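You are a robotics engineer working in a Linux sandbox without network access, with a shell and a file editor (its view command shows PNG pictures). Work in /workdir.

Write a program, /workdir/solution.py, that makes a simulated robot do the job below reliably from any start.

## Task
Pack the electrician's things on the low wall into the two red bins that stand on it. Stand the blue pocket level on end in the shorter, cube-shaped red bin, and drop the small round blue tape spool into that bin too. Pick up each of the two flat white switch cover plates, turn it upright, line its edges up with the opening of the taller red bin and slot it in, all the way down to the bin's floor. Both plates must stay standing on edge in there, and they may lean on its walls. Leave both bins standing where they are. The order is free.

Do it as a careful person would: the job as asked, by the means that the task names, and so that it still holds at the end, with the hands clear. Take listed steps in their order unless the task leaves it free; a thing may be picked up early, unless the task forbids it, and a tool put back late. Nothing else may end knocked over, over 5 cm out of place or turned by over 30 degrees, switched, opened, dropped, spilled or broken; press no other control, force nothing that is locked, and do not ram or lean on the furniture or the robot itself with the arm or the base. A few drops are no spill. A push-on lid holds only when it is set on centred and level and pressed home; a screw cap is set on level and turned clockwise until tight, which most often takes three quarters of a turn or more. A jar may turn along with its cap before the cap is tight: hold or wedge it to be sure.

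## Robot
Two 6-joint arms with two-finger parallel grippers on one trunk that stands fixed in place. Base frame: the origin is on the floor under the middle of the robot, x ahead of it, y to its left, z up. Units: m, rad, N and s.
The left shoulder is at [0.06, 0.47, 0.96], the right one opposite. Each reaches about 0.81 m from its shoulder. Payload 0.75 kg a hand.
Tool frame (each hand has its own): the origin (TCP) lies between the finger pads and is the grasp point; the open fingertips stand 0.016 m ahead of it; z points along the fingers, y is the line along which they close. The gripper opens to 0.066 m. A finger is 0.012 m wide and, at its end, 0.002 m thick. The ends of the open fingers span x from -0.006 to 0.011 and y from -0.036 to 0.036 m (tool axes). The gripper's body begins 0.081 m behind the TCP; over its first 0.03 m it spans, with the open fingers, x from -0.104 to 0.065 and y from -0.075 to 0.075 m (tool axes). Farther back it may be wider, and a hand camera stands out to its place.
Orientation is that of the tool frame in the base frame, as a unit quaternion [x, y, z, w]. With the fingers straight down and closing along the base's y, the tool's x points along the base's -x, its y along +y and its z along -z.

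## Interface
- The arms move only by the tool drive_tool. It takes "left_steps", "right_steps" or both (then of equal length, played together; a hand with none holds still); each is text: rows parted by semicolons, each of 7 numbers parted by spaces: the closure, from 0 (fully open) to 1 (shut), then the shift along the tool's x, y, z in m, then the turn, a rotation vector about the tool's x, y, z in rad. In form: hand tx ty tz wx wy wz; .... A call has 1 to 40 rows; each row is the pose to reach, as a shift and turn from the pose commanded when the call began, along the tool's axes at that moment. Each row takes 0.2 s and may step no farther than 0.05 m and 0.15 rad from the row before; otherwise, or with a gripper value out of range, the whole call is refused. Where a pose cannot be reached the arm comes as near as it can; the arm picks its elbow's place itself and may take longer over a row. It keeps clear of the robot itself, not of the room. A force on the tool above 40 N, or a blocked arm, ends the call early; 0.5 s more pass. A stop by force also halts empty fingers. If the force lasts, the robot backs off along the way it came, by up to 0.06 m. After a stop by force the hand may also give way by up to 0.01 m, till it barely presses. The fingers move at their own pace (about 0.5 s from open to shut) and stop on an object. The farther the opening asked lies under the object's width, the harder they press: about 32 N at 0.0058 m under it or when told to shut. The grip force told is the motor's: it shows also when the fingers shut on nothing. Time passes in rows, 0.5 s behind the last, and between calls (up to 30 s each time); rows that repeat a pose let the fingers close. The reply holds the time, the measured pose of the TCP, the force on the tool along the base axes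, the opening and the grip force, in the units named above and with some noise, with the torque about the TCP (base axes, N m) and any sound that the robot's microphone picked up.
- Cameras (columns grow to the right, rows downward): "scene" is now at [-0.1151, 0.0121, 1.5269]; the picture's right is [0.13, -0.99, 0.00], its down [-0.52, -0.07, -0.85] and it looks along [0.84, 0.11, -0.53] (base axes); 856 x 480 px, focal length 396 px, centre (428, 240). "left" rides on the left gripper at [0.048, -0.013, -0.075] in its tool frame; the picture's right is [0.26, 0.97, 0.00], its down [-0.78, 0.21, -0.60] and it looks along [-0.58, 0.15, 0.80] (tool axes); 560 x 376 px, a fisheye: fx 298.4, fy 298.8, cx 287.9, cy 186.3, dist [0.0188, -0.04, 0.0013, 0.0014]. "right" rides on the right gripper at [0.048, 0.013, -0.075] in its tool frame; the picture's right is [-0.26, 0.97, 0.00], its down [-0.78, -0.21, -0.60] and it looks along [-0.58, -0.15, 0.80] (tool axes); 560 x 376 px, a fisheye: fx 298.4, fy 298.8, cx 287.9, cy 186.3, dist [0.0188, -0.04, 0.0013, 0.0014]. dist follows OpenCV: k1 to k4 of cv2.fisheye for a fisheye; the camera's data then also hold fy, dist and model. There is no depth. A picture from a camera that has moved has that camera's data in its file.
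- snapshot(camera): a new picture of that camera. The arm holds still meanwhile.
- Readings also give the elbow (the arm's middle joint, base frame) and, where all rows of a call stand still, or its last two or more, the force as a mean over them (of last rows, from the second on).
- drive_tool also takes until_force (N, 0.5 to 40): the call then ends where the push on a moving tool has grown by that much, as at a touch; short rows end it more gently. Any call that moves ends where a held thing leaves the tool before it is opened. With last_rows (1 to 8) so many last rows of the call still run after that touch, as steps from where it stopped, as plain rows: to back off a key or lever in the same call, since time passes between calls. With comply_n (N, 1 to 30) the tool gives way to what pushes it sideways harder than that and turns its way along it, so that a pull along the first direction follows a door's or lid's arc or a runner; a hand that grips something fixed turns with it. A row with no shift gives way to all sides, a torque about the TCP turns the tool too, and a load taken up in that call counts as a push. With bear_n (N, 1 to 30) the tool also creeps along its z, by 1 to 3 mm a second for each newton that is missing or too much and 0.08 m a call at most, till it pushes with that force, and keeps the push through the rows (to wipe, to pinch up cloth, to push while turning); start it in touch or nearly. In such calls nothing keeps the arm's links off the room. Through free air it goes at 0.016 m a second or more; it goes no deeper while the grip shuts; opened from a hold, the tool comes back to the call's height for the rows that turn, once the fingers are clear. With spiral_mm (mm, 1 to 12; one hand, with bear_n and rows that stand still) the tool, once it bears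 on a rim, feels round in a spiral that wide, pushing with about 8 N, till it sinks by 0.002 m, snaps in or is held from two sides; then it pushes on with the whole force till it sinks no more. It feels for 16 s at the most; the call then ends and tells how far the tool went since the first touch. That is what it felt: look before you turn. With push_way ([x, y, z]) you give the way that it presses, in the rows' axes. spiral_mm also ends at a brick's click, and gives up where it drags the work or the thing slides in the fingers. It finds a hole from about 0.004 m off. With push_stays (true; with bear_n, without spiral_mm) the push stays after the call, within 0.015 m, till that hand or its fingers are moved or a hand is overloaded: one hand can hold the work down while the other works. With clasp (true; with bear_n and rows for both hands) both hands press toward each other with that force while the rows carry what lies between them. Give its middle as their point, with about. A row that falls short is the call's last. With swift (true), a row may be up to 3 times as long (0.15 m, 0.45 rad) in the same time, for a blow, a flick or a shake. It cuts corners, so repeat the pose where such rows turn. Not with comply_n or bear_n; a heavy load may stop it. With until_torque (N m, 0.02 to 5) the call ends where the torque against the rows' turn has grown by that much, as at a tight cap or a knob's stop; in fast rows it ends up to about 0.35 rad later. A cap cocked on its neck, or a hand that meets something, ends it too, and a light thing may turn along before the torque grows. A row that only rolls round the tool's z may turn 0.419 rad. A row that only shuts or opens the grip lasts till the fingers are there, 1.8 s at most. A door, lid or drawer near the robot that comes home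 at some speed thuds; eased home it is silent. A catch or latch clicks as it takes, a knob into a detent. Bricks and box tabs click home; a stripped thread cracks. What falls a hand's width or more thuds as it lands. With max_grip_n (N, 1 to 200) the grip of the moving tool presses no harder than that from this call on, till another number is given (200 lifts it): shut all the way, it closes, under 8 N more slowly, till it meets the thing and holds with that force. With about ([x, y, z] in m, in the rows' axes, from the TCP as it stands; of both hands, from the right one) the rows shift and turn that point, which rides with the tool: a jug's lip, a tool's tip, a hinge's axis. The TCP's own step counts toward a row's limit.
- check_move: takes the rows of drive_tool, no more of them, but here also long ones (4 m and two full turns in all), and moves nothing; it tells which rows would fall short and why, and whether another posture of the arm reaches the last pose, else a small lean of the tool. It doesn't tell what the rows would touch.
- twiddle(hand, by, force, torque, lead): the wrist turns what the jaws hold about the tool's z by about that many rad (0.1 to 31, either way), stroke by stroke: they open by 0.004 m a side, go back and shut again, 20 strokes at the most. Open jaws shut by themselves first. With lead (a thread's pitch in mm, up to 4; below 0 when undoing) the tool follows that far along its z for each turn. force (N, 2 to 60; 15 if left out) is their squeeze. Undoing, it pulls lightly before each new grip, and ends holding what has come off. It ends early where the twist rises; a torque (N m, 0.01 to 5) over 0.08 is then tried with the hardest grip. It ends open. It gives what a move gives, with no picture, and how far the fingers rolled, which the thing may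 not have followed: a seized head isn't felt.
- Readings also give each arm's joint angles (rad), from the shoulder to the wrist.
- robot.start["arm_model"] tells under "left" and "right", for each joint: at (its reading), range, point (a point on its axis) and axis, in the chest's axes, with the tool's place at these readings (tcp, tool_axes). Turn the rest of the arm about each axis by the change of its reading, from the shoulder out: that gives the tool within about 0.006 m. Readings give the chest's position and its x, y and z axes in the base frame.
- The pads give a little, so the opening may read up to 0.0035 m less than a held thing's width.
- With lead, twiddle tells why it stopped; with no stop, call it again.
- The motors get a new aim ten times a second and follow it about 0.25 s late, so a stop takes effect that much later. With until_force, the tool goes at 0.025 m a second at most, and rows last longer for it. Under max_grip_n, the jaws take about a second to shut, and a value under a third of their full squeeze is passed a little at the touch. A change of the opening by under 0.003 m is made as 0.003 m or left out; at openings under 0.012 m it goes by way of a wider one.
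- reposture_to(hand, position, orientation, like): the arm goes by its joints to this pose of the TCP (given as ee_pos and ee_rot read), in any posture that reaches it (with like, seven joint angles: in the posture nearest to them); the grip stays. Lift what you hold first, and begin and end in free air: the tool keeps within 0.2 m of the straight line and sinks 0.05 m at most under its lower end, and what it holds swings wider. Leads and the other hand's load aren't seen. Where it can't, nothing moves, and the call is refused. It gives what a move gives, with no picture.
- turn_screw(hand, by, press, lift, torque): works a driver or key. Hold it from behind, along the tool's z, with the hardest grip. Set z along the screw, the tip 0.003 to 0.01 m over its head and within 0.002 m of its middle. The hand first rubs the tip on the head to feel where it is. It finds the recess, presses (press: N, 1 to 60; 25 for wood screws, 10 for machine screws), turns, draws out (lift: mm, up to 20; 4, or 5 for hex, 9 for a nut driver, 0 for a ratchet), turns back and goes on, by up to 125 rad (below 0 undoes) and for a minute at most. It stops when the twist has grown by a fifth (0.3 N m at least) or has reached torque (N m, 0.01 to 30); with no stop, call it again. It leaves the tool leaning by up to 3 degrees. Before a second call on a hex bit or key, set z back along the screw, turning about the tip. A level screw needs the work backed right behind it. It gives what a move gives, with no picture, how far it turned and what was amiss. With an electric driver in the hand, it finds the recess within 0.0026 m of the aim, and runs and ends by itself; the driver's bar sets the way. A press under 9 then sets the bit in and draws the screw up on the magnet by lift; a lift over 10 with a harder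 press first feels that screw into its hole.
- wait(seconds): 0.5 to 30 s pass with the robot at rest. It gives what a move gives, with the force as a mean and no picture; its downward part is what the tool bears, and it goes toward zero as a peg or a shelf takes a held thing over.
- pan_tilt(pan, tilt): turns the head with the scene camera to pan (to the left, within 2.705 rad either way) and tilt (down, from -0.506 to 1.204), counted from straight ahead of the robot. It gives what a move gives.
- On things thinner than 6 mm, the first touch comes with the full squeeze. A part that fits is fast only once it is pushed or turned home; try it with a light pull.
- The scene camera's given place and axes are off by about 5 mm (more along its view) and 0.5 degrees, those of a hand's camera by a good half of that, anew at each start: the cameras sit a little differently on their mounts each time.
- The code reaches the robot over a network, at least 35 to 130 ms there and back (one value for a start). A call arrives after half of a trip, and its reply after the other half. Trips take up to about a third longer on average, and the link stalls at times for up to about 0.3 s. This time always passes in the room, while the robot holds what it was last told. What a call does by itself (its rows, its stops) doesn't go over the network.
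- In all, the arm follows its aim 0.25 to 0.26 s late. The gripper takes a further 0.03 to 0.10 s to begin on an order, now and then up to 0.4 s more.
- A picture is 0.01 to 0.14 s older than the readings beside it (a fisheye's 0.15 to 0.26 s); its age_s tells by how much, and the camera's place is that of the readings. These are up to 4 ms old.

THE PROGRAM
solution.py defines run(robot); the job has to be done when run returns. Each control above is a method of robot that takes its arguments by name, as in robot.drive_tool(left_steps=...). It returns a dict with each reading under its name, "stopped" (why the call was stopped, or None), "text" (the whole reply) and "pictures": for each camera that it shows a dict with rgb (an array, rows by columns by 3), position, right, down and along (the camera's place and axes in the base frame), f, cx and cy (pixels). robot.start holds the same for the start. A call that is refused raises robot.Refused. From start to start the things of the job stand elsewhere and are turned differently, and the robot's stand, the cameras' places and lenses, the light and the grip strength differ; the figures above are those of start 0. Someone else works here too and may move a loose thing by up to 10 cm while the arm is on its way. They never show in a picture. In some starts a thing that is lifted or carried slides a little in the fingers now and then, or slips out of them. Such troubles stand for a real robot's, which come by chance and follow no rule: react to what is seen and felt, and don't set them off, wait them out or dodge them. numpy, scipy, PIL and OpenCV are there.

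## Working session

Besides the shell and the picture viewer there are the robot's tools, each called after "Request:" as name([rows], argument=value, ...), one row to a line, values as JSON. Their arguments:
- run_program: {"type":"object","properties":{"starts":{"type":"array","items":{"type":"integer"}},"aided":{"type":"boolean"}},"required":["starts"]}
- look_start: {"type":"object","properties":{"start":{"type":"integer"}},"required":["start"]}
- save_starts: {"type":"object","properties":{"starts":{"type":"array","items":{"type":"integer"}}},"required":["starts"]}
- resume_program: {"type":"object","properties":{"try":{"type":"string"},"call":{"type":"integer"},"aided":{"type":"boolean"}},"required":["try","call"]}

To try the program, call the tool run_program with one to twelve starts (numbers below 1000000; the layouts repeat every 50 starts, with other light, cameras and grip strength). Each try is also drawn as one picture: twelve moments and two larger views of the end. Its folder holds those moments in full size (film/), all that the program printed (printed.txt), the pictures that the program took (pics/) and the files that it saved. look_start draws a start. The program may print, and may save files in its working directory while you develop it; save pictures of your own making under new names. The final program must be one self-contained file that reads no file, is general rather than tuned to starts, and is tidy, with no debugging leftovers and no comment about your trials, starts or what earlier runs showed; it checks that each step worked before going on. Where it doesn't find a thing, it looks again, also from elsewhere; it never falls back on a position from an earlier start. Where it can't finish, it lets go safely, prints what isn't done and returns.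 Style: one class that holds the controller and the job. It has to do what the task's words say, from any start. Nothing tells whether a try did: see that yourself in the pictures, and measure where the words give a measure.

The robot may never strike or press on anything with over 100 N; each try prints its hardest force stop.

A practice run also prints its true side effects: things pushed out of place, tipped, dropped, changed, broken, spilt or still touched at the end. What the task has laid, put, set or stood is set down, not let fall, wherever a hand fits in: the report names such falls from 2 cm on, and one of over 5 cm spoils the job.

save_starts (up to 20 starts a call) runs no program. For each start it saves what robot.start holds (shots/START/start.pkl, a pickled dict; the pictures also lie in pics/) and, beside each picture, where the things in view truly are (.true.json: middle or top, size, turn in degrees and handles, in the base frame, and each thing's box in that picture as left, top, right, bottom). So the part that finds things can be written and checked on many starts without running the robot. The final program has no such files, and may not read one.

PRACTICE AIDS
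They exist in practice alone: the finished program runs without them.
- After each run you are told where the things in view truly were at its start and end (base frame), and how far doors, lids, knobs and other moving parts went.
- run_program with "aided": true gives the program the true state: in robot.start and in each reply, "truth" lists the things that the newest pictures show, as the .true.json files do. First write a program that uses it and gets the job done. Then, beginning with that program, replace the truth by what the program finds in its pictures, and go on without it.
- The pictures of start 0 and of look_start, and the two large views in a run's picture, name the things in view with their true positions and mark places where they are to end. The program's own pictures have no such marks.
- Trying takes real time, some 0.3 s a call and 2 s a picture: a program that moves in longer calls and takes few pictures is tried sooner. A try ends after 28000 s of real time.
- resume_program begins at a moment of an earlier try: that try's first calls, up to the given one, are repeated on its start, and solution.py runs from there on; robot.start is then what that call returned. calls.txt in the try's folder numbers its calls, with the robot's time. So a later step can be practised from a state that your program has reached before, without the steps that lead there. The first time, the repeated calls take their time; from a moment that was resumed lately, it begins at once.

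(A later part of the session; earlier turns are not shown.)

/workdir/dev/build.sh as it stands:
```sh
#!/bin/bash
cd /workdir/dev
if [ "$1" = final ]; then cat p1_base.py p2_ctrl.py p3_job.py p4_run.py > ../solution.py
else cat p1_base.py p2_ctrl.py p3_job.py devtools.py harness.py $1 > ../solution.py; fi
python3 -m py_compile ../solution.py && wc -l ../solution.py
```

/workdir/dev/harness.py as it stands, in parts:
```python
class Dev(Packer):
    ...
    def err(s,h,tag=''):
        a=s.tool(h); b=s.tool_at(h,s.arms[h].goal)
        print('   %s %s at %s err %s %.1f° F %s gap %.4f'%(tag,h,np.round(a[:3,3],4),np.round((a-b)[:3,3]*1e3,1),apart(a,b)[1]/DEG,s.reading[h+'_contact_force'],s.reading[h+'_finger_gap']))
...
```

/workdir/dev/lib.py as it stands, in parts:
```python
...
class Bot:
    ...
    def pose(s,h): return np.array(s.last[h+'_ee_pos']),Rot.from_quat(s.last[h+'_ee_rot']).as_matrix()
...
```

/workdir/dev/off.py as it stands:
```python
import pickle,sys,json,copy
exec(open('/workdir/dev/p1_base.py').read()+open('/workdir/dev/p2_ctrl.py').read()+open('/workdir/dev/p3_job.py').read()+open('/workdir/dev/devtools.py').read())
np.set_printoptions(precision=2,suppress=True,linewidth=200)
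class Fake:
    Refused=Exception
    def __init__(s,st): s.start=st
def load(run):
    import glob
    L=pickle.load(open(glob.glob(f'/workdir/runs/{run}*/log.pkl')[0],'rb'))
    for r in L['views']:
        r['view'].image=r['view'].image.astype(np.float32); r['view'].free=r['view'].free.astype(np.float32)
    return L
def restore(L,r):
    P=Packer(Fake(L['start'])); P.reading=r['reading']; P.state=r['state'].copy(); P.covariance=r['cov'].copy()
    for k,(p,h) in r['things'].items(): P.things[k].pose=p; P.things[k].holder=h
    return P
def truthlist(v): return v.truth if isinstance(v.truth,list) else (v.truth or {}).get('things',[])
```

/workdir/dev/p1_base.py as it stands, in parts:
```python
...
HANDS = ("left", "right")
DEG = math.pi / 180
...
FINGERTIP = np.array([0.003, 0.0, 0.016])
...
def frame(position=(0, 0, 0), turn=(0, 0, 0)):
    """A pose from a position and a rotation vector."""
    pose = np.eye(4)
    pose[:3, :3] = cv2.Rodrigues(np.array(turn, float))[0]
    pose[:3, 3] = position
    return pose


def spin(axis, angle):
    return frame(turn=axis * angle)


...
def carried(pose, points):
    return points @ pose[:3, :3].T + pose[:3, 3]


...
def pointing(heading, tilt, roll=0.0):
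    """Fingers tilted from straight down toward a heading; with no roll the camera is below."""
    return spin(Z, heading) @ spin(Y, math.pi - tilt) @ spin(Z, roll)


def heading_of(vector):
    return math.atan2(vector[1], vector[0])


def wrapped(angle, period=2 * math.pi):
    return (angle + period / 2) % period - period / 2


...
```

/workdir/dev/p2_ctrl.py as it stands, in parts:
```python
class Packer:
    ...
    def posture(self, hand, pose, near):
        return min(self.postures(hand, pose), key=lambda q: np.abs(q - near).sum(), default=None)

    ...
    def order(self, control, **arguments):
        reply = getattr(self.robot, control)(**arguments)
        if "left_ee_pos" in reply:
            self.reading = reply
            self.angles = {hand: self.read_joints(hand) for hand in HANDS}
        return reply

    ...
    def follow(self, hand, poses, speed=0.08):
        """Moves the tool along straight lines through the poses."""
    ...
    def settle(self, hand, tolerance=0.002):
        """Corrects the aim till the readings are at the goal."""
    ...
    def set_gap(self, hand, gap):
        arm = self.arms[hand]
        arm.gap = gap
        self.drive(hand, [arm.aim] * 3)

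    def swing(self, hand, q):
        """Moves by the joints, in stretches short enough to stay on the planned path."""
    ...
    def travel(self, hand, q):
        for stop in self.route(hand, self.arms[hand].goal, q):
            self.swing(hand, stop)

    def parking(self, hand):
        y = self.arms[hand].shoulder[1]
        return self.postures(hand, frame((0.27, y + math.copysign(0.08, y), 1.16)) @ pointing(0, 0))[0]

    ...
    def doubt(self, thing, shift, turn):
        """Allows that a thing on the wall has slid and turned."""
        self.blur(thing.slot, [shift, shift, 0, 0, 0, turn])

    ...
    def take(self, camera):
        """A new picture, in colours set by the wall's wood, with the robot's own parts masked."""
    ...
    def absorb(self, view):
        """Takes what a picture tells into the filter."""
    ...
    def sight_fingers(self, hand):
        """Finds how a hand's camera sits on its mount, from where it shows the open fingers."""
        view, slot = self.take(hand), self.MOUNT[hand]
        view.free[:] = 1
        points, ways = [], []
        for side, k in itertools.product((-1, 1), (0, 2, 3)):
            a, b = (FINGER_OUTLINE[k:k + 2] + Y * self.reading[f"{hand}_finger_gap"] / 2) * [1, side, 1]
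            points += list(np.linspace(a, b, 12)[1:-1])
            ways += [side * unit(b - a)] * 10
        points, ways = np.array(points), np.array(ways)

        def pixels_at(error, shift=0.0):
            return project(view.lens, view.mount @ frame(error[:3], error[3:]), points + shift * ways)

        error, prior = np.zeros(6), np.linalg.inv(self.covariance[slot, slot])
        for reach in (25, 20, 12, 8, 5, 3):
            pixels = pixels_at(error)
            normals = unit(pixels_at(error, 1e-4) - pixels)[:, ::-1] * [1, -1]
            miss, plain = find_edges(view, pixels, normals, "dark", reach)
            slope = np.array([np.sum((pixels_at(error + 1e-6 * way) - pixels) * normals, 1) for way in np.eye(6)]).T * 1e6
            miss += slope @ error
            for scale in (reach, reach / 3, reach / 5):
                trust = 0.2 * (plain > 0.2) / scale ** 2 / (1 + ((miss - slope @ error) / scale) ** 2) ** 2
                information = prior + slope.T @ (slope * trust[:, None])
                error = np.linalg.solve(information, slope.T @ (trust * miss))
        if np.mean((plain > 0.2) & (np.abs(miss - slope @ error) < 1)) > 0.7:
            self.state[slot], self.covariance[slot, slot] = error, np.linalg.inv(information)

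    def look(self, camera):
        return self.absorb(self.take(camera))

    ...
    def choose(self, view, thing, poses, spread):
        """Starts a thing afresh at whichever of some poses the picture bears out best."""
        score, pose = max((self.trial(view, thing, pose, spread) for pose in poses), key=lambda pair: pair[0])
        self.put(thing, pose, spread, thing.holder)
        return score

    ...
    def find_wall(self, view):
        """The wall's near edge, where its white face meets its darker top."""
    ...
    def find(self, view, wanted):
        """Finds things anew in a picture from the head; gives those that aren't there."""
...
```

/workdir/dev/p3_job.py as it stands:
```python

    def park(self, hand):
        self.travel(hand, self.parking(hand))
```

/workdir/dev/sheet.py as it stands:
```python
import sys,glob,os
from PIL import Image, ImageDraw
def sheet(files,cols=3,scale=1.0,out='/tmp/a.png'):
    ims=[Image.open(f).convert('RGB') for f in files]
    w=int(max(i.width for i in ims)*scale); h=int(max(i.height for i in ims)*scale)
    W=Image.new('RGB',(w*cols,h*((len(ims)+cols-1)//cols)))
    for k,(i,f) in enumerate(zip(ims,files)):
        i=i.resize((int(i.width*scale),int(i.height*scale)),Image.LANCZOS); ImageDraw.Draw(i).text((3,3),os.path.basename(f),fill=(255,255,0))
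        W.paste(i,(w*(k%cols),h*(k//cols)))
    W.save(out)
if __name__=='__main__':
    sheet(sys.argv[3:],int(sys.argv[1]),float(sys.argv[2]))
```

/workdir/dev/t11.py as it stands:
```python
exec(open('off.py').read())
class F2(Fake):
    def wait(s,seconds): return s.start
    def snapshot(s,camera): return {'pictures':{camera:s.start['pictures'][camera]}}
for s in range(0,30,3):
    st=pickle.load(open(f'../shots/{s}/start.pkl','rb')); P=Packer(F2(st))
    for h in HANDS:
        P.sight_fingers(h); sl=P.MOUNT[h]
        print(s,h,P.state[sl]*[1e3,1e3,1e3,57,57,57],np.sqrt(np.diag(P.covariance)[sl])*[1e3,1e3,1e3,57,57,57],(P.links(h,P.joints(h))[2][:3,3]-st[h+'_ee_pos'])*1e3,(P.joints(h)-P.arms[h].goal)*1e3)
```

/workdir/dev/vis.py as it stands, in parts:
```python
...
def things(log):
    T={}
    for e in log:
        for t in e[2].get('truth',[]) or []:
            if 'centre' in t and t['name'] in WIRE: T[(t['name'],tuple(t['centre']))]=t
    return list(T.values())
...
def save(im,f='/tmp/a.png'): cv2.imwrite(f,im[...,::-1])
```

```bash
cd /workdir/dev; sed -i 's/ways += \[side \* unit(b - a)\] \* 10/ways += [side * unit(a - b)] * 10/' p2_ctrl.py; python3 t11.py | cut -c1-110
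cat > x1.py <<'E'
def experiment(P):
    for h in HANDS: P.swing(h,P.parking(h)); P.sight_fingers(h); print(P.state[P.MOUNT[h]])
    P.order('pan_tilt',pan=0,tilt=.75)
    v=P.take('scene'); P.find_wall(v); print([t.name for t in P.find(v,list(P.things.values())[1:])])
    h='right'
    def go(T):
        q=P.posture(h,T,P.arms[h].goal); P.travel(h,q); P.err(h,'go')
    go(frame((.48,-.2,1.11))@pointing(30*DEG,20*DEG)); P.look(h)
    go(frame((.5,-.33,1.06))@pointing(0,0)); P.look(h)
    pl=min(P.plates,key=lambda t:t.pose[1,3])
    def at(x,y,z,dy=0): return frame(carried(pl.pose,np.array([x,y,z])))@pointing(wrapped(heading_of(pl.pose[:3,0])+dy+.3,math.pi)-.3,0)@frame(-FINGERTIP)
    def relook():
        P.doubt(pl,.008,8*DEG); old=pl.pose.copy(); P.look(h); print('moved',np.round((pl.pose-old)[:3,3]*1e3,1),(heading_of(pl.pose[:3,0])-heading_of(old[:3,0]))/DEG)
    go(at(0,0,.07)); P.look(h)
    P.set_gap(h,0.0)
    for x,name in ((0,'slot'),(.03,'solid')):
        P.follow(h,[at(x,0,.03)]); P.settle(h,.001); P.err(h,'settled'); P.look(h)
        P.follow(h,[at(x,0,.008)]); P.settle(h,.001); P.err(h,'low')
        for z in (.004,0,-.004,-.008):
            P.follow(h,[at(x,0,z)],.02); P.err(h,'%s %.3f'%(name,z))
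        P.take(h)
        P.follow(h,[at(x,0,.06)]); P.err(h,'up'); relook()
    P.set_gap(h,0.064)
    d=90*DEG
    go(at(0,0,.06,d)); P.look(h)
    P.follow(h,[at(0,0,.008,d)]); P.settle(h,.001); P.err(h,'low')
    P.follow(h,[at(0,0,-.004,d)],.02); P.err(h,'press')
    P.follow(h,[frame((-.015,0,0))@at(0,0,-.004,d)],.02); P.err(h,'drag')
    P.follow(h,[frame((-.015,0,0))@at(0,0,-.004,d+20*DEG)],.02); P.err(h,'turn')
    P.follow(h,[frame((-.015,0,0))@at(0,0,.06,d+20*DEG)]); P.err(h,'up'); pl.pose=frame((-.015,0,0))@pl.pose@spin(Z,10*DEG); relook()
    P.park(h)
E
./build.sh x1.py
```

```text
0 left [ 0.38  3.09  1.49 -0.13  0.03 -0.02] [0.63 0.6  0.35 0.33 0.32 0.23] [-0. -0.  0.] [-0.02 -0.13  0.74 
0 right [-1.63  1.17  0.48 -0.08 -0.05 -0.07] [0.61 0.51 0.28 0.31 0.31 0.14] [ 0. -0.  0.] [ 0.36 -0.35  0.83
3 left [-0.21 -3.21  3.01  0.18 -0.01 -0.13] [0.61 0.52 0.34 0.32 0.32 0.19] [-0. -0.  0.] [ 0.19  0.32 -0.42 
3 right [ 0.28 -2.63  5.21  0.09  0.05 -0.16] [0.59 0.49 0.28 0.31 0.32 0.15] [-0. -0. -0.] [ 0.14 -0.46 -0.1 
6 left [ 0.03  0.23 -0.45 -0.02 -0.01  0.22] [0.62 0.53 0.31 0.32 0.32 0.17] [-0. -0. -0.] [ 0.34  1.01  0.52 
6 right [ 0.82  1.27 -3.23 -0.08  0.08 -0.1 ] [0.63 0.54 0.31 0.32 0.32 0.18] [-0. -0. -0.] [-0.31  0.18  0.02
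9 left [ 0.31  2.09  1.81 -0.09 -0.    0.09] [0.6  0.53 0.29 0.31 0.32 0.18] [ 0. -0.  0.] [ 0.85  0.62 -1.29 
9 right [-0.04  1.55  0.83 -0.06 -0.03  0.15] [0.61 0.51 0.27 0.31 0.31 0.14] [-0. -0. -0.] [-0.93 -0.97  0.02
12 left [-1.07 -0.74  3.58  0.04 -0.05 -0.06] [0.59 0.5  0.32 0.32 0.32 0.16] [-0. -0. -0.] [ 0.34  0.58  0.01
12 right [-0.79 -0.73 -4.41  0.03 -0.06  0.  ] [0.63 0.53 0.3  0.31 0.31 0.14] [-0. -0.  0.] [-0.66  0.22  0.2
15 left [-0.75  1.28  4.52 -0.04 -0.06  0.09] [0.59 0.49 0.28 0.31 0.31 0.14] [-0.  0.  0.] [-0.16 -0.04 -0.76
15 right [ 0.13  1.31  2.5  -0.03  0.01  0.02] [0.6  0.5  0.28 0.31 0.31 0.14] [ 0. -0.  0.] [-1.01  0.13 -1.0
18 left [ 0.7   0.8  -3.73 -0.02  0.05 -0.04] [0.63 0.53 0.31 0.31 0.31 0.14] [-0.  0.  0.] [-0.38 -0.1  -0.26
18 right [ 1.22  0.85  2.57 -0.01  0.03  0.25] [0.59 0.5  0.27 0.31 0.31 0.15] [-0. -0.  0.] [-0.63 -0.03 -0.0
21 left [-2.91  1.45  1.35 -0.05 -0.14 -0.03] [0.6  0.51 0.29 0.31 0.31 0.14] [ 0.  0. -0.] [-0.62  0.56 -0.43
21 right [ 0.84  0.39  5.36 -0.06  0.07  0.01] [0.58 0.48 0.26 0.31 0.31 0.14] [-0. -0. -0.] [-0.51  1.57  0.1
24 left [ 1.28 -0.09 -4.03 -0.04  0.07  0.2 ] [0.63 0.57 0.34 0.32 0.32 0.19] [-0.  0.  0.] [-0.49  0.46 -0.91
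24 right [ 1.77 -0.69 -0.04  0.02  0.13 -0.02] [0.61 0.51 0.28 0.31 0.31 0.14] [-0. -0.  0.] [-0.49  0.5   0.5
27 left [ 0.62 -0.11 -2.15  0.07  0.05 -0.15] [0.62 0.53 0.29 0.31 0.31 0.15] [-0. -0.  0.] [ 1.    0.56 -0.59
27 right [ 0.83 -0.68 -2.36  0.02  0.07 -0.15] [0.62 0.52 0.33 0.31 0.32 0.15] [-0.  0. -0.] [ 0.71  0.51 -0.1
1009 ../solution.py
```

Request:
run_program(starts=[0], aided=true)

```text
start 0: the program ran to its end; ended at 79 s after 72 calls; force stops 0; side effects: none; picture: runs/009_start0/film.png
truly, at the start (base frame, m): pocket level middle [0.59, 0.247, 0.883], turned 66.0 degrees; thread tape spool middle [0.554, -0.022, 0.878], turned -22.0 degrees; switch cover plate middle [0.565, -0.328, 0.875], turned 14.0 degrees; switch cover plate middle [0.56, -0.447, 0.875], turned -90.0 degrees; tall parts bin middle [0.572, -0.14, 0.939], turned 105.0 degrees; shed door key middle [0.531, 0.619, 0.873], turned to -0.0 degrees (shut -22.0, open 22.0); side door key middle [0.57, 0.639, 0.873], turned to 0.0 degrees (shut -22.0, open 22.0); key bunch middle [0.57, 0.557, 0.879], turned -90.0 degrees
truly, at the end (base frame, m): pocket level middle [0.59, 0.247, 0.883], turned 66.0 degrees; thread tape spool middle [0.554, -0.022, 0.878], turned -22.0 degrees; switch cover plate middle [0.565, -0.328, 0.875], turned 14.0 degrees; switch cover plate middle [0.54, -0.451, 0.875], turned -80.0 degrees; bottle cap middle [0.575, -0.69, 1.162], turned -90.0 degrees; steel water bottle middle [0.575, -0.69, 0.997], turned -90.0 degrees; sealed wire nut pack middle [0.564, -0.576, 0.906], turned -100.0 degrees; shed door key middle [0.531, 0.619, 0.873], turned to -0.0 degrees (shut -22.0, open 22.0); parts bin middle [0.57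, 0.42, 0.919], turned -90.0 degrees; key bunch middle [0.57, 0.557, 0.879], turned -90.0 degrees; side door key middle [0.57, 0.639, 0.873], turned to 0.0 degrees (shut -22.0, open 22.0)
truly, parts that move: shed door key turns from -22 (shut) to 22 (open) degrees: -0 at the start, -0 to -0 on the way, -0 at the end; side door key turns from -22 (shut) to 22 (open) degrees: 0 at the start, 0 to 0 on the way, 0 at the end; front door key turns from -22 (shut) to 22 (open) degrees: 0 at the start, 0 to 0 on the way, 0 at the end
.3° F [-2.4, 0.3, 2.2] gap 0.0000
   slot 0.004 right at [ 0.559  -0.4524  0.8935] err [-0.2  1.5 -1.3] 0.2° F [5.8, -0.2, 5.1] gap 0.0000
   slot 0.000 right at [ 0.56   -0.452   0.8929] err [0.8 1.9 2.1] 0.4° F [4.1, -0.3, 8.2] gap 0.0000
   slot -0.004 right at [ 0.561  -0.4523  0.8927] err [1.8 1.6 5.9] 0.7° F [10.6, 0.7, 15.6] gap 0.0000
   slot -0.008 right at [ 0.562  -0.4522  0.8924] err [2.8 1.7 9.7] 1.2° F [12.8, 0.7, 17.7] gap 0.0000
   up right at [ 0.5585 -0.4523  0.9495] err [-0.8  1.6 -1.2] 0.4° F [-1.2, -1.1, -8.8] gap 0.0000
 v09 c40 right sur 0 firs 0.99/59 (-0,-4,-0,-0°);
moved [ 1.2 -0.2  0. ] -0.037413149483955306
   settled right at [ 0.5613 -0.4238  0.9212] err [0.7 0.3 0.5] 0.3° F [2.1, 0.1, 4.5] gap 0.0000
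 v10 c44 right sur 0 firs 0.99/71 (-1,-4,-0,-0°); seco 0.99/25 (-0,-3,-0,-1°);
   low right at [ 0.56   -0.4237  0.8976] err [-0.5  0.4 -1.2] 0.3° F [-6.6, -1.4, 2.6] gap 0.0000
   solid 0.004 right at [ 0.5619 -0.4233  0.8969] err [1.4 0.8 2.2] 0.3° F [2.9, -0.6, 4.4] gap 0.0000
   solid 0.000 right at [ 0.5622 -0.4233  0.8933] err [1.7 0.8 2.6] 0.3° F [3.1, 1.1, 7.0] gap 0.0000
   solid -0.004 right at [ 0.5633 -0.4233  0.8927] err [2.8 0.8 6. ] 0.7° F [14.0, 0.9, 15.1] gap 0.0000
   solid -0.008 right at [ 0.5638 -0.4232  0.8926] err [3.3 0.9 9.9] 1.1° F [12.6, 1.0, 16.2] gap 0.0000
   up right at [ 0.5602 -0.4237  0.9506] err [-0.3  0.3 -0.1] 0.1° F [-1.0, -0.6, -9.3] gap 0.0000
 v12 c57 right sur 0 firs 0.99/78 (-0,-3,-0,0°); seco 0.99/23 (-0,-3,-0,-1°);
moved [-0.6 -0.   0. ] 0.09739637201791915
   go right at [ 0.5625 -0.4506  0.9525] err [-0.3  0.5  1.8] 0.1° F [-0.4, 0.8, 3.6] gap 0.0641
 v13 c61 right sur 2 firs 1.00/115 (-0,-3,-0,-0°); seco 0.96/46 (-0,-3,-0,-1°);
   low right at [ 0.5621 -0.4517  0.8973] err [-0.4 -0.8 -1.4] 0.2° F [4.0, 0.0, 4.8] gap 0.0641
   press right at [ 0.5646 -0.4518  0.8927] err [ 2.1 -0.9  6. ] 0.6° F [13.6, 1.0, 16.5] gap 0.0641
   drag right at [ 0.5497 -0.4527  0.893 ] err [ 2.2 -1.7  6.3] 1.2° F [19.6, 1.0, 4.0] gap 0.0641
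   turn right at [ 0.549  -0.4512  0.8935] err [ 1.5 -1.2  6.7] 1.1° F [10.3, 1.1, 1.7] gap 0.0641
   up right at [ 0.5453 -0.4514  0.9474] err [-2.1 -1.4 -3.4] 0.1° F [0.0, -0.5, -8.0] gap 0.0641
 v14 c71 right sur 1 wall 1.00/27; firs 0.86/132 (-0,-3,-0,-0°); seco 0.65/47 (-0,-3,-0,-1°);
moved [-5.  -3.1  0. ] -0.1341952756135759
calls 72 pictures 14 real 66 s sim 79.0 offsets [ 0.   0.   0.   0.  -0.  -0.  -0.3  0.3 -0.5 -0.2  0.8 -0.7]
```

```bash
cd /workdir; head -22 runs/009_start0/printed.txt; ls runs/009_start0/pics | grep png | tr '\n' ' '; python3 dev/sheet.py 3 0.75 runs/009_start0/v0[5-7]*.jpg runs/009_start0/v1[34]*.jpg $(ls runs/009_start0/pics/*right.png | sed -n 7p)
```

```text
[ 0.00051502  0.00324101  0.0014374  -0.00278207  0.00053359  0.00032878]
[-0.00193286  0.00113796  0.00050534 -0.0014445  -0.00118695 -0.00139268]
 v03 c10 scene sur 1 wall 0.97/43; tall 0.87/71; cube 0.94/59 (-3,-5,0,0°); leve 0.71/50 (-2,-6,-0,0°); spoo 0.61/24 (-1,-7,0,0°); firs 0.98/40 (-4,-10,-0,-0°); seco 0.80/41 (-3,-9,-0,-1°);
[]
   go right at [ 0.4794 -0.2021  1.1106] err [-0.6 -2.1  0.6] 0.3° F [-14.6, -10.5, -9.6] gap 0.0660
 v04 c14 right sur 4 wall 0.99/23; tall 0.91/145 (-2,-6,1,-0°); spoo 0.95/24 (-2,-7,0,0°); firs 0.97/32 (-3,-9,-0,-0°); seco 0.98/66 (-3,-7,-0,-0°);
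   go right at [ 0.4993 -0.3294  1.0603] err [-0.7  0.6  0.3] 0.1° F [-19.2, -7.3, -10.0] gap 0.0660
 v05 c17 right sur 10 wall 0.99/50; tall 0.98/43 (-2,-3,1,-0°); firs 0.96/76 (-3,-4,-0,-0°); seco 0.88/123 (-2,-3,-0,-1°);
   go right at [ 0.5575 -0.4538  0.9628] err [0.1 0.6 2. ] 0.3° F [3.4, -0.3, 6.9] gap 0.0660
 v06 c20 right sur 5 firs 0.98/115 (-1,-4,-0,-0°);
   settled right at [ 0.5573 -0.4547  0.9175] err [-1.8 -0.7 -3.3] 0.7° F [-2.5, -0.5, -6.0] gap 0.0000
 v07 c27 right sur 0 firs 0.99/49 (-1,-4,-0,-0°);
   low right at [ 0.5583 -0.4521  0.8971] err [-0.9  1.8 -1.7] 0.3° F [-2.4, 0.3, 2.2] gap 0.0000
   slot 0.004 right at [ 0.559  -0.4524  0.8935] err [-0.2  1.5 -1.3] 0.2° F [5.8, -0.2, 5.1] gap 0.0000
   slot 0.000 right at [ 0.56   -0.452   0.8929] err [0.8 1.9 2.1] 0.4° F [4.1, -0.3, 8.2] gap 0.0000
   slot -0.004 right at [ 0.561  -0.4523  0.8927] err [1.8 1.6 5.9] 0.7° F [10.6, 0.7, 15.6] gap 0.0000
   slot -0.008 right at [ 0.562  -0.4522  0.8924] err [2.8 1.7 9.7] 1.2° F [12.8, 0.7, 17.7] gap 0.0000
   up right at [ 0.5585 -0.4523  0.9495] err [-0.8  1.6 -1.2] 0.4° F [-1.2, -1.1, -8.8] gap 0.0000
 v09 c40 right sur 0 firs 0.99/59 (-0,-4,-0,-0°);
moved [ 1.2 -0.2  0. ] -0.037413149483955306
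   settled right at [ 0.5613 -0.4238  0.9212] err [0.7 0.3 0.5] 0.3° F [2.1, 0.1, 4.5] gap 0.0000
 v10 c44 right sur 0 firs 0.99/71 (-1,-4,-0,-0°); seco 0.99/25 (-0,-3,-0,-1°);
000_left.png 000_right.png 000_scene.png 003_left.png 008_right.png 011_scene.png 016_right.png 019_right.png 023_right.png 031_right.png 043_right.png 047_right.png 051_right.png 063_right.png 067_right.png 071_right.png 084_right.png 
```

View /tmp/a.png

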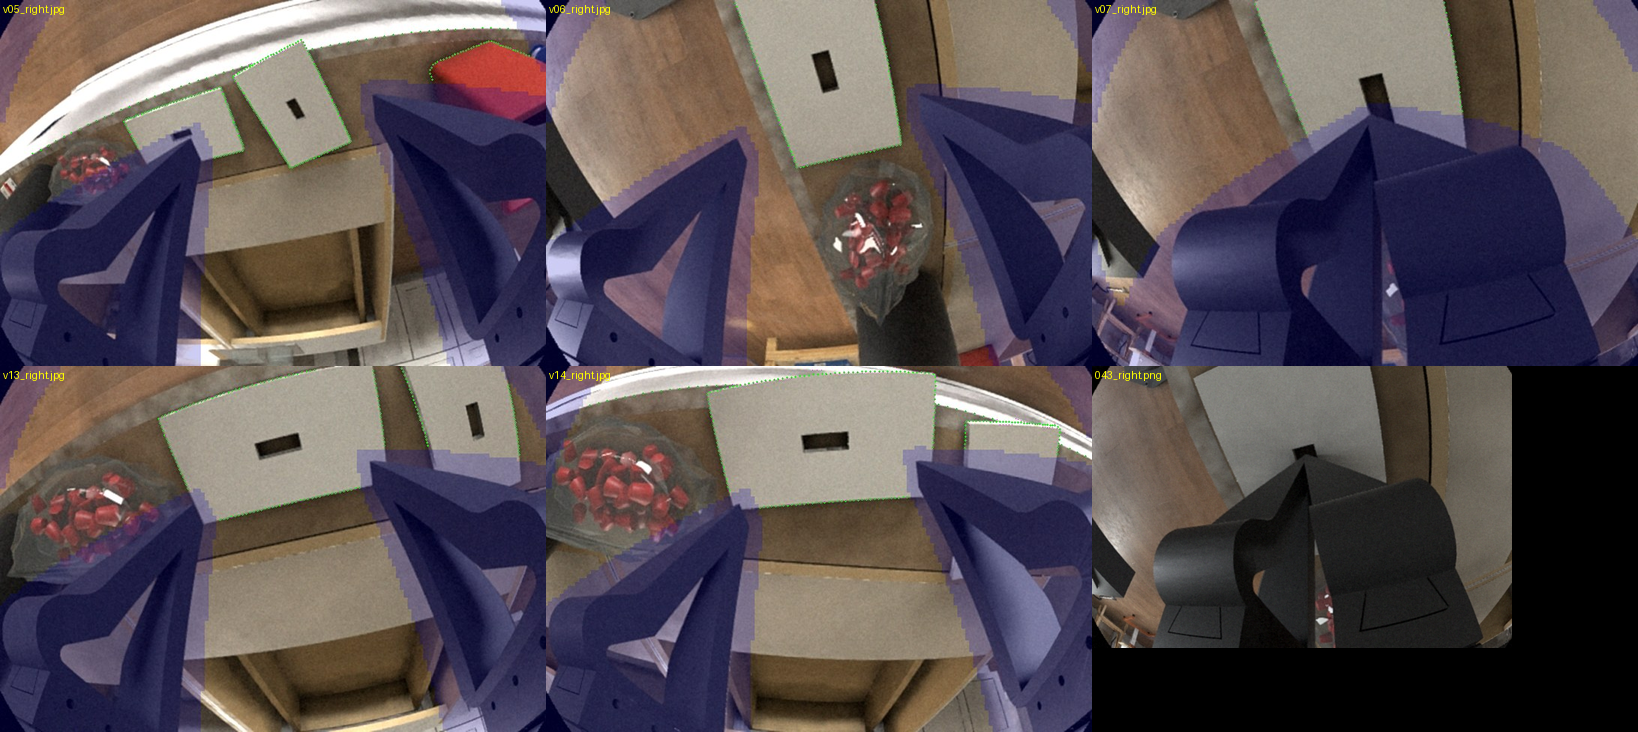

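```bash
cd /workdir/dev; cat > x3.py <<'E'
def experiment(P):
    for h in HANDS: P.swing(h,P.parking(h)); P.sight_fingers(h)
    P.order('pan_tilt',pan=0,tilt=.75)
    v=P.take('scene'); P.find_wall(v); print([t.name for t in P.find(v,list(P.things.values())[1:])])
    h='right'
    def go(T):
        q=P.posture(h,T,P.arms[h].goal); P.travel(h,q)
    go(frame((.48,-.2,1.11))@pointing(30*DEG,20*DEG)); P.look(h)
    go(frame((.5,-.33,1.06))@pointing(0,0)); P.look(h)
    pl=min(P.plates,key=lambda t:t.pose[1,3])
    def stroke(dx,dy,dyaw,press,gap,tilt=0,speed=.03):
        P.set_gap(h,gap)
        hd=wrapped(heading_of(pl.pose[:3,1]),math.pi); c=pl.pose[:3,3]+[0,0,.00275]
        def at(z,s=0): return frame(c+[dx*s,dy*s,z])@pointing(hd+dyaw*DEG*s,tilt*DEG)@frame(-FINGERTIP)
        go(at(.06)); P.look(h); old=pl.pose.copy(); hd=wrapped(heading_of(pl.pose[:3,1]),math.pi); c=pl.pose[:3,3]+[0,0,.00275]
        P.follow(h,[at(.008)]); P.follow(h,[at(-press)],.02); P.err(h,'press')
        P.follow(h,[at(-press,s) for s in np.linspace(0,1,6)[1:]],speed); P.err(h,'drag')
        P.follow(h,[at(.06,1)]); v=P.take(h)
        P.choose(v,pl,[frame(np.array([dx,dy,0]))@old@spin(Z,k*dyaw*DEG) for k in (0,.33,.66,1)],[.007,.007,0,0,0,6*DEG]); P.absorb(v)
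        print('==== asked',dx,dy,dyaw,'press',press,'gap',gap,'tilt',tilt,'got',np.round((pl.pose-old)[:2,3]*1e3,1),round(wrapped(heading_of(pl.pose[:3,0])-heading_of(old[:3,0]),math.pi)/DEG,1))
    stroke(0,.06,0,.003,.064)
    stroke(0,0,30,.002,.064)
    stroke(0,0,-30,.006,.064)
    stroke(0,0,30,.012,.064)
    stroke(0,0,-30,.004,.064,30)
    stroke(0,0,30,.004,.045)
    stroke(-.02,0,-30,.004,.064)
    stroke(0,0,30,.004,.064,0,.1)
    P.park(h)
E
./build.sh x3.py
```

```text
1007 ../solution.py
```

Request:
run_program(starts=[14], aided=true)

```text
start 14: the program ran to its end; ended at 132 s after 99 calls; force stops 0; side effects: switch cover on the floor; picture: runs/010_start14/film.png
truly, at the start (base frame, m): pocket level middle [0.59, 0.243, 0.883], turned -108.0 degrees; thread tape spool middle [0.567, 0.096, 0.878], turned 119.0 degrees; switch cover plate middle [0.563, -0.204, 0.875], turned -134.0 degrees; switch cover plate middle [0.56, -0.447, 0.875], turned -90.0 degrees; tall parts bin middle [0.569, -0.055, 0.939], turned 121.0 degrees; parts bin middle [0.574, 0.444, 0.919], turned -93.0 degrees
truly, at the end (base frame, m): pocket level middle [0.59, 0.243, 0.883], turned -108.0 degrees; thread tape spool middle [0.567, 0.096, 0.878], turned 119.0 degrees; switch cover plate middle [0.566, -0.18, 0.875], turned -139.0 degrees; switch cover plate middle [0.296, -0.502, 0.003], turned -101.0 degrees; bottle cap middle [0.575, -0.691, 1.162], turned -90.0 degrees; steel water bottle middle [0.575, -0.691, 0.997], turned -90.0 degrees; sealed wire nut pack middle [0.564, -0.576, 0.906], turned -100.0 degrees; shed door key middle [0.531, 0.619, 0.873], turned to -0.0 degrees (shut -22.0, open 22.0); parts bin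 middle [0.574, 0.444, 0.919], turned -93.0 degrees; key bunch middle [0.57, 0.557, 0.879], turned -90.0 degrees; side door key middle [0.57, 0.639, 0.873], turned to 0.0 degrees (shut -22.0, open 22.0)
truly, parts that move: shed door key turns from -22 (shut) to 22 (open) degrees: -0 at the start, -0 to -0 on the way, -0 at the end; side door key turns from -22 (shut) to 22 (open) degrees: 0 at the start, 0 to 0 on the way, 0 at the end
  -0.3807  0.8926] err [1.6 3.2 5.1] 0.9° F [0.6, 0.8, 9.4] gap 0.0660
 v11 c48 right sur 0 firs 0.05/114 (-5,-77,-0,-3°);
==== asked 0 0 -30 press 0.006 gap 0.064 tilt 0 got [0. 0.] -9.9
 v12 c52 right sur 0 firs 0.06/109 (-5,-77,-0,-3°); seco 0.05/22 (-2,-19,-0,5°);
   press right at [ 0.567  -0.3808  0.8927] err [ 3.3  2.2 11.2] 1.4° F [13.9, 2.5, 18.3] gap 0.0656
   drag right at [ 0.5687 -0.3779  0.8932] err [ 5.1  3.5 11.7] 2.3° F [18.5, 4.3, 17.1] gap 0.0660
 v13 c58 right sur 0 firs 0.12/92 (21,-74,-0,-6°); seco 0.10/23 (-2,-19,-0,5°);
==== asked 0 0 30 press 0.012 gap 0.064 tilt 0 got [0. 0.] 9.9
 v14 c62 right sur 0 wall 1.00/6; firs 0.01/87 (21,-74,-0,-6°); seco 0.00/18 (-2,-19,-0,5°);
   press right at [ 0.5567 -0.3801  0.896 ] err [1.3 2.3 7.2] 1.2° F [2.5, 1.8, 9.7] gap 0.0660
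   drag right at [ 0.5567 -0.3792  0.8951] err [0.6 0.5 6.2] 0.9° F [-13.6, -5.8, 4.4] gap 0.0660
 v15 c68 right sur 0 wall 1.00/22; firs 0.02/98 (-0,-71,-0,-11°);
==== asked 0 0 -30 press 0.004 gap 0.064 tilt 30 got [-0. -0.] -9.9
 v16 c72 right sur 0 firs 0.09/100 (-0,-71,-0,-11°); seco 0.04/20 (-2,-19,-0,5°);
   press right at [ 0.5648 -0.3825  0.8936] err [1.1 0.5 4.1] 0.5° F [6.3, 1.3, 8.6] gap 0.0448
   drag right at [ 0.5651 -0.3815  0.8933] err [ 1.5 -0.1  3.8] 0.8° F [11.1, 1.6, 10.1] gap 0.0450
 v17 c78 right sur 0 firs 0.09/96 (22,-67,-0,8°); seco 0.04/26 (-2,-19,-0,5°);
==== asked 0 0 30 press 0.004 gap 0.045 tilt 0 got [0. 0.] 30.0
 v18 c82 right sur 0 firs 0.13/109 (22,-67,-0,8°); seco 0.08/22 (-2,-19,-0,5°);
   press right at [ 0.5656 -0.3821  0.8933] err [ 2.  -0.7  3.8] 0.5° F [5.3, 0.7, 10.7] gap 0.0640
   drag right at [ 0.5458 -0.3842  0.8938] err [ 2.1 -1.2  4.3] 0.9° F [19.4, 3.3, 0.8] gap 0.0640
 v19 c88 right sur 0 wall 1.00/22; firs 0.25/110 (4,-69,-0,-10°); seco 0.02/34 (-2,-19,-0,5°);
==== asked -0.02 0 -30 press 0.004 gap 0.064 tilt 0 got [-20.  -0.] -19.8
 v20 c92 right sur 0 wall 0.95/21; firs 0.23/110 (4,-69,-0,-10°); seco 0.06/26 (-2,-19,-0,5°);
   press right at [ 0.5451 -0.3827  0.8933] err [ 1.3 -0.2  3.8] 0.3° F [7.2, 1.4, 9.8] gap 0.0640
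   drag right at [ 0.5457 -0.3803  0.8933] err [2.3 0.6 3.8] 1.0° F [6.2, 1.3, 7.0] gap 0.0640
   SOUND 96 ['heard: thud, thud']
 v21 c98 right sur 0 wall 1.00/5; firs 0.12/126 (-25,-202,-0,49°);
==== asked 0 0 30 press 0.004 gap 0.064 tilt 0 got [-0.  0.] 0.0
calls 99 pictures 21 real 118 s sim 131.6 offsets [ 0.   0.   0.   0.   0.   0.  -0.5  0.1 -0.2  2.1  0.1  2.8]
```

```bash
cd /workdir; cat runs/010_start14/printed.txt
```

```text
 v03 c11 scene sur 1 wall 0.99/43; tall 0.89/62; cube 0.96/50 (5,10,0,-0°); leve 0.73/44 (6,9,-0,0°); spoo 0.59/24 (7,8,0,0°); firs 0.93/35 (4,7,-0,-0°); seco 0.84/39 (4,7,-0,-0°);
[]
 v04 c15 right sur 6 wall 0.99/29; tall 0.73/101 (4,7,1,1°); spoo 0.90/8 (5,8,0,0°); firs 0.98/42 (3,8,-0,-0°); seco 0.97/90 (4,6,-0,-0°);
 v05 c18 right sur 5 wall 0.99/53; tall 0.97/17 (3,7,1,1°); firs 0.95/80 (2,6,-0,-0°); seco 0.82/48 (2,6,-0,-0°);
 v06 c22 right sur 4 firs 0.99/115 (1,5,-0,-0°);
   press right at [ 0.5638 -0.4423  0.8935] err [-0.   0.1  3. ] 0.2° F [1.0, 0.0, 7.4] gap 0.0660
   drag right at [ 0.5634 -0.3826  0.8936] err [-0.4 -0.2  3.1] 0.4° F [-17.9, -4.0, -0.8] gap 0.0660
 v07 c28 right sur 0 firs 0.10/121 (-3,-77,-0,-0°); seco 0.04/29 (-1,-15,-0,4°);
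==== asked 0 0.06 0 press 0.003 gap 0.064 tilt 0 got [ 0. 60.] 0.0
 v08 c32 right sur 0 firs 0.10/120 (-3,-77,-0,-0°); seco 0.03/30 (-1,-15,-0,4°);
   press right at [ 0.5642 -0.3815  0.8936] err [0.4 0.9 2.1] 0.4° F [4.1, 1.0, 6.4] gap 0.0660
   drag right at [ 0.5655 -0.3787  0.8929] err [2.1 2.2 1.4] 0.7° F [8.0, 1.8, 7.1] gap 0.0660
 v09 c38 right sur 0 firs 0.22/119 (28,-71,-0,-15°);
==== asked 0 0 30 press 0.002 gap 0.064 tilt 0 got [0. 0.] 0.0
 v10 c42 right sur 0 firs 0.17/101 (28,-71,-0,-15°); seco 0.03/29 (-1,-15,-0,5°);
   press right at [ 0.5651 -0.3821  0.893 ] err [1.3 0.3 5.5] 0.7° F [10.9, 1.5, 13.3] gap 0.0658
   drag right at [ 0.565  -0.3807  0.8926] err [1.6 3.2 5.1] 0.9° F [0.6, 0.8, 9.4] gap 0.0660
 v11 c48 right sur 0 firs 0.05/114 (-5,-77,-0,-3°);
==== asked 0 0 -30 press 0.006 gap 0.064 tilt 0 got [0. 0.] -9.9
 v12 c52 right sur 0 firs 0.06/109 (-5,-77,-0,-3°); seco 0.05/22 (-2,-19,-0,5°);
   press right at [ 0.567  -0.3808  0.8927] err [ 3.3  2.2 11.2] 1.4° F [13.9, 2.5, 18.3] gap 0.0656
   drag right at [ 0.5687 -0.3779  0.8932] err [ 5.1  3.5 11.7] 2.3° F [18.5, 4.3, 17.1] gap 0.0660
 v13 c58 right sur 0 firs 0.12/92 (21,-74,-0,-6°); seco 0.10/23 (-2,-19,-0,5°);
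==== asked 0 0 30 press 0.012 gap 0.064 tilt 0 got [0. 0.] 9.9
 v14 c62 right sur 0 wall 1.00/6; firs 0.01/87 (21,-74,-0,-6°); seco 0.00/18 (-2,-19,-0,5°);
   press right at [ 0.5567 -0.3801  0.896 ] err [1.3 2.3 7.2] 1.2° F [2.5, 1.8, 9.7] gap 0.0660
   drag right at [ 0.5567 -0.3792  0.8951] err [0.6 0.5 6.2] 0.9° F [-13.6, -5.8, 4.4] gap 0.0660
 v15 c68 right sur 0 wall 1.00/22; firs 0.02/98 (-0,-71,-0,-11°);
==== asked 0 0 -30 press 0.004 gap 0.064 tilt 30 got [-0. -0.] -9.9
 v16 c72 right sur 0 firs 0.09/100 (-0,-71,-0,-11°); seco 0.04/20 (-2,-19,-0,5°);
   press right at [ 0.5648 -0.3825  0.8936] err [1.1 0.5 4.1] 0.5° F [6.3, 1.3, 8.6] gap 0.0448
   drag right at [ 0.5651 -0.3815  0.8933] err [ 1.5 -0.1  3.8] 0.8° F [11.1, 1.6, 10.1] gap 0.0450
 v17 c78 right sur 0 firs 0.09/96 (22,-67,-0,8°); seco 0.04/26 (-2,-19,-0,5°);
==== asked 0 0 30 press 0.004 gap 0.045 tilt 0 got [0. 0.] 30.0
 v18 c82 right sur 0 firs 0.13/109 (22,-67,-0,8°); seco 0.08/22 (-2,-19,-0,5°);
   press right at [ 0.5656 -0.3821  0.8933] err [ 2.  -0.7  3.8] 0.5° F [5.3, 0.7, 10.7] gap 0.0640
   drag right at [ 0.5458 -0.3842  0.8938] err [ 2.1 -1.2  4.3] 0.9° F [19.4, 3.3, 0.8] gap 0.0640
 v19 c88 right sur 0 wall 1.00/22; firs 0.25/110 (4,-69,-0,-10°); seco 0.02/34 (-2,-19,-0,5°);
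==== asked -0.02 0 -30 press 0.004 gap 0.064 tilt 0 got [-20.  -0.] -19.8
 v20 c92 right sur 0 wall 0.95/21; firs 0.23/110 (4,-69,-0,-10°); seco 0.06/26 (-2,-19,-0,5°);
   press right at [ 0.5451 -0.3827  0.8933] err [ 1.3 -0.2  3.8] 0.3° F [7.2, 1.4, 9.8] gap 0.0640
   drag right at [ 0.5457 -0.3803  0.8933] err [2.3 0.6 3.8] 1.0° F [6.2, 1.3, 7.0] gap 0.0640
   SOUND 96 ['heard: thud, thud']
 v21 c98 right sur 0 wall 1.00/5; firs 0.12/126 (-25,-202,-0,49°);
==== asked 0 0 30 press 0.004 gap 0.064 tilt 0 got [-0.  0.] 0.0
calls 99 pictures 21 real 118 s sim 131.6 offsets [ 0.   0.   0.   0.   0.   0.  -0.5  0.1 -0.2  2.1  0.1  2.8]
```

View /workdir/runs/010_start14/film.png

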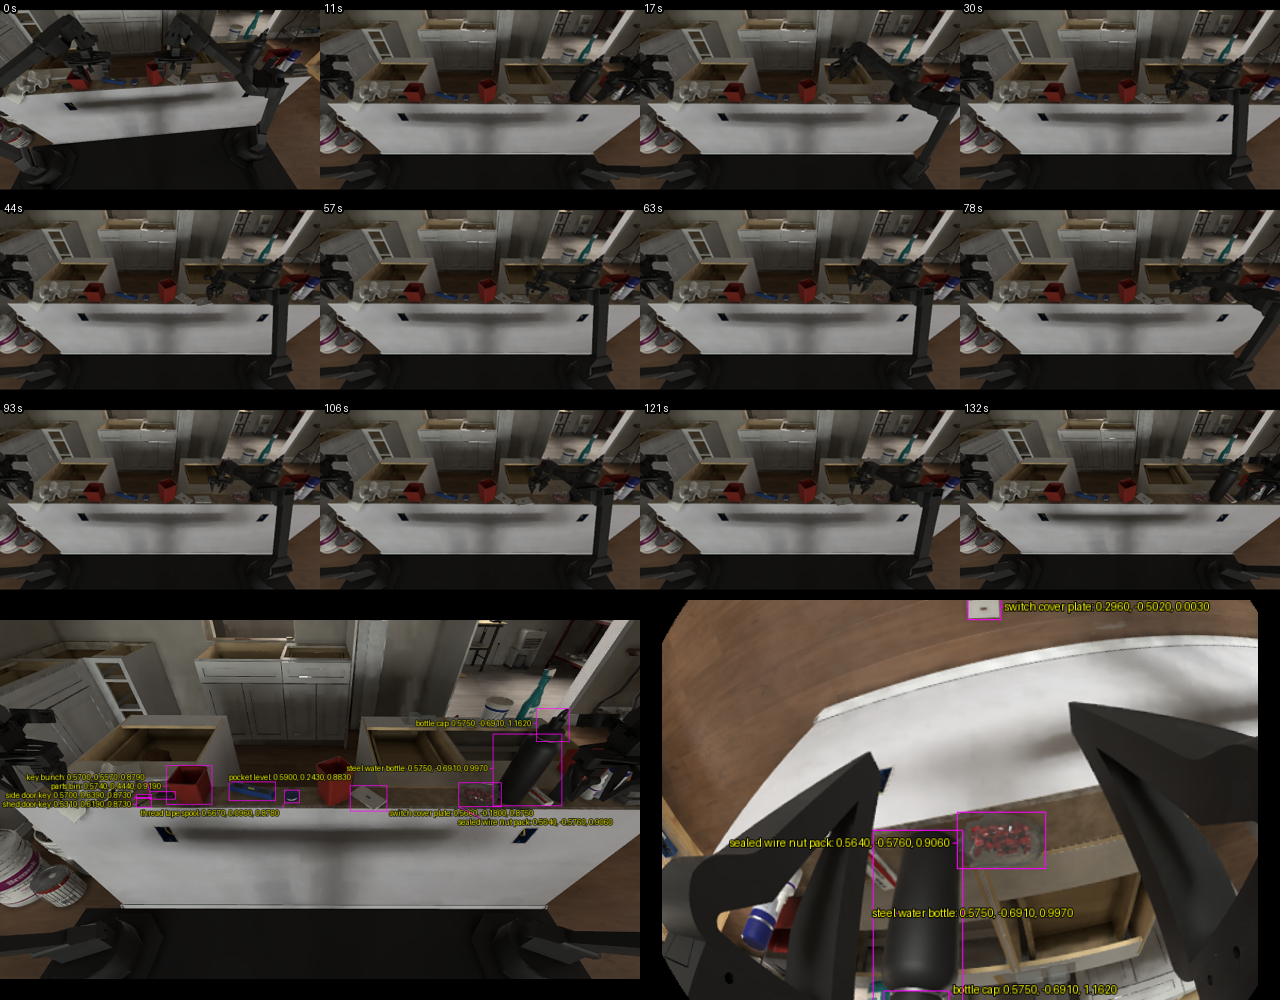

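```bash
cd /workdir/dev; cat > t12.py <<'E'
exec(open('off.py').read())
L=load(sys.argv[1])
for r in L['views']:
    print(r['n'],r['reading']['time_s'],[(k['name'][:8],k['centre'],k.get('yaw'),k.get('tilt')) for k in truthlist(r['view']) if any(w in k['name'] for w in sys.argv[2:])])
E
python3 t12.py 010 plate; sed -n 18,30p ../runs/010_start14/calls.txt
```

```text
1 4.1 [('switch c', [0.563, -0.204, 0.875], -134.0, 0), ('switch c', [0.56, -0.447, 0.875], -90.0, 0)]
2 8.6 [('switch c', [0.563, -0.204, 0.875], -134.0, 0), ('switch c', [0.56, -0.447, 0.875], -90.0, 0)]
3 11.0 [('switch c', [0.563, -0.204, 0.875], -134.0, 0), ('switch c', [0.56, -0.447, 0.875], -90.0, 0)]
4 17.2 [('switch c', [0.563, -0.204, 0.875], -134.0, 0), ('switch c', [0.56, -0.447, 0.875], -90.0, 0)]
5 19.8 [('switch c', [0.563, -0.204, 0.875], -134.0, 0), ('switch c', [0.56, -0.447, 0.875], -90.0, 0)]
6 23.4 [('switch c', [0.563, -0.204, 0.875], -134.0, 0), ('switch c', [0.56, -0.447, 0.875], -90.0, 0)]
7 33.0 [('switch c', [0.565, -0.184, 0.875], -138.0, 0), ('switch c', [0.564, -0.305, 0.875], -90.0, 0)]
8 36.5 [('switch c', [0.565, -0.184, 0.875], -138.0, 0), ('switch c', [0.564, -0.305, 0.875], -90.0, 0)]
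9 46.3 [('switch c', [0.565, -0.184, 0.875], -139.0, 0), ('switch c', [0.533, -0.311, 0.875], -75.0, 0)]
10 50.2 [('switch c', [0.565, -0.184, 0.875], -139.0, 0), ('switch c', [0.533, -0.311, 0.875], -75.0, 0)]
11 60.4 [('switch c', [0.566, -0.18, 0.875], -139.0, 0), ('switch c', [0.566, -0.305, 0.875], -97.0, 0)]
12 64.2 [('switch c', [0.566, -0.18, 0.875], -139.0, 0), ('switch c', [0.566, -0.305, 0.875], -97.0, 0)]
13 74.8 [('switch c', [0.566, -0.18, 0.875], -139.0, 0), ('switch c', [0.54, -0.308, 0.875], -84.0, 0)]
14 79.3 [('switch c', [0.566, -0.18, 0.875], -139.0, 0), ('switch c', [0.54, -0.308, 0.875], -84.0, 0)]
15 89.5 [('switch c', [0.566, -0.18, 0.875], -139.0, 0), ('switch c', [0.561, -0.311, 0.875], -89.0, 0)]
16 93.8 [('switch c', [0.566, -0.18, 0.875], -139.0, 0), ('switch c', [0.561, -0.311, 0.875], -89.0, 0)]
17 103.8 [('switch c', [0.566, -0.18, 0.875], -139.0, 0), ('switch c', [0.539, -0.315, 0.875], -78.0, 0)]
18 107.5 [('switch c', [0.566, -0.18, 0.875], -139.0, 0), ('switch c', [0.539, -0.315, 0.875], -78.0, 0)]
19 117.5 [('switch c', [0.566, -0.18, 0.875], -139.0, 0), ('switch c', [0.537, -0.313, 0.875], -80.0, 0)]
20 121.2 [('switch c', [0.566, -0.18, 0.875], -139.0, 0), ('switch c', [0.537, -0.313, 0.875], -80.0, 0)]
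21 129.3 [('switch c', [0.566, -0.18, 0.875], -139.0, 0), ('switch c', [0.296, -0.502, 0.003], -101.0, 180)]
18 19.9 s snapshot
19 21.2 s drive_tool
20 22.3 s reposture_to
21 23.4 s wait
22 23.5 s snapshot
23 25.2 s drive_tool
24 26.6 s drive_tool
25 30.3 s drive_tool
26 31.9 s drive_tool
27 33.0 s wait
28 33.1 s snapshot
29 34.5 s drive_tool
30 35.4 s reposture_to
```

```bash
cd /workdir; ls runs/010_start14/film; python3 - <<'E'
from PIL import Image
import glob
f=sorted(glob.glob('runs/010_start14/film/*'))
ims=[Image.open(f[k]).convert('RGB') for k in (2,3,4)]
w,h=ims[0].size; print(w,h)
W=Image.new('RGB',(1500,400))
for k,i in enumerate(ims): W.paste(i.crop((int(w*.5),int(h*.25),int(w*.5)+int(w*.36),int(h*.25)+int(w*.288))).resize((500,400),Image.LANCZOS),(500*k,0))
W.save('/tmp/a.png')
E
```

```text
00_0s.png
01_11s.png
02_17s.png
03_30s.png
04_44s.png
05_57s.png
06_63s.png
07_78s.png
08_93s.png
09_106s.png
10_121s.png
11_132s.png
640 400
```

View /tmp/a.png

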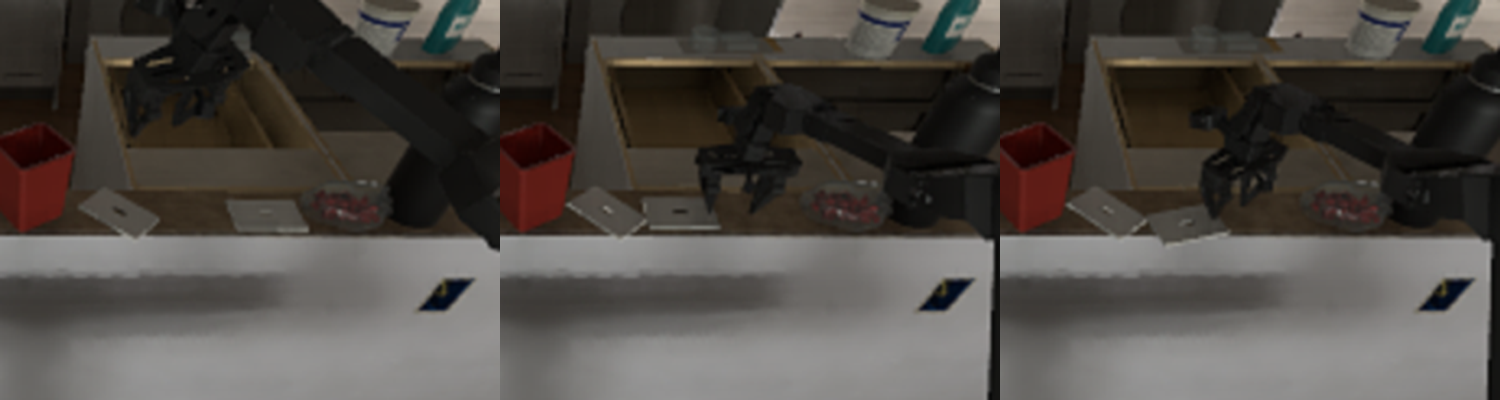

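```bash
cd /workdir/dev; python3 - <<'E'
s=open('x3.py').read()
s=s.replace("""P.err(h,'press')
""","""P.err(h,'press'); P.look(h)
        if pl.match<.5:
            print('NOT THERE'); P.follow(h,[at(.06)]); P.park(h); P.find(P.take('scene'),[pl]); return
""")
s=s.replace("stroke(0,.06,0,.003,.064)","stroke(0,.03,0,.003,.064); stroke(0,-.385-pl.pose[1,3],0,.003,.064)").replace(".064",".066")
open('x3.py','w').write(s)
E
./build.sh x3.py
```

```text
1009 ../solution.py
```

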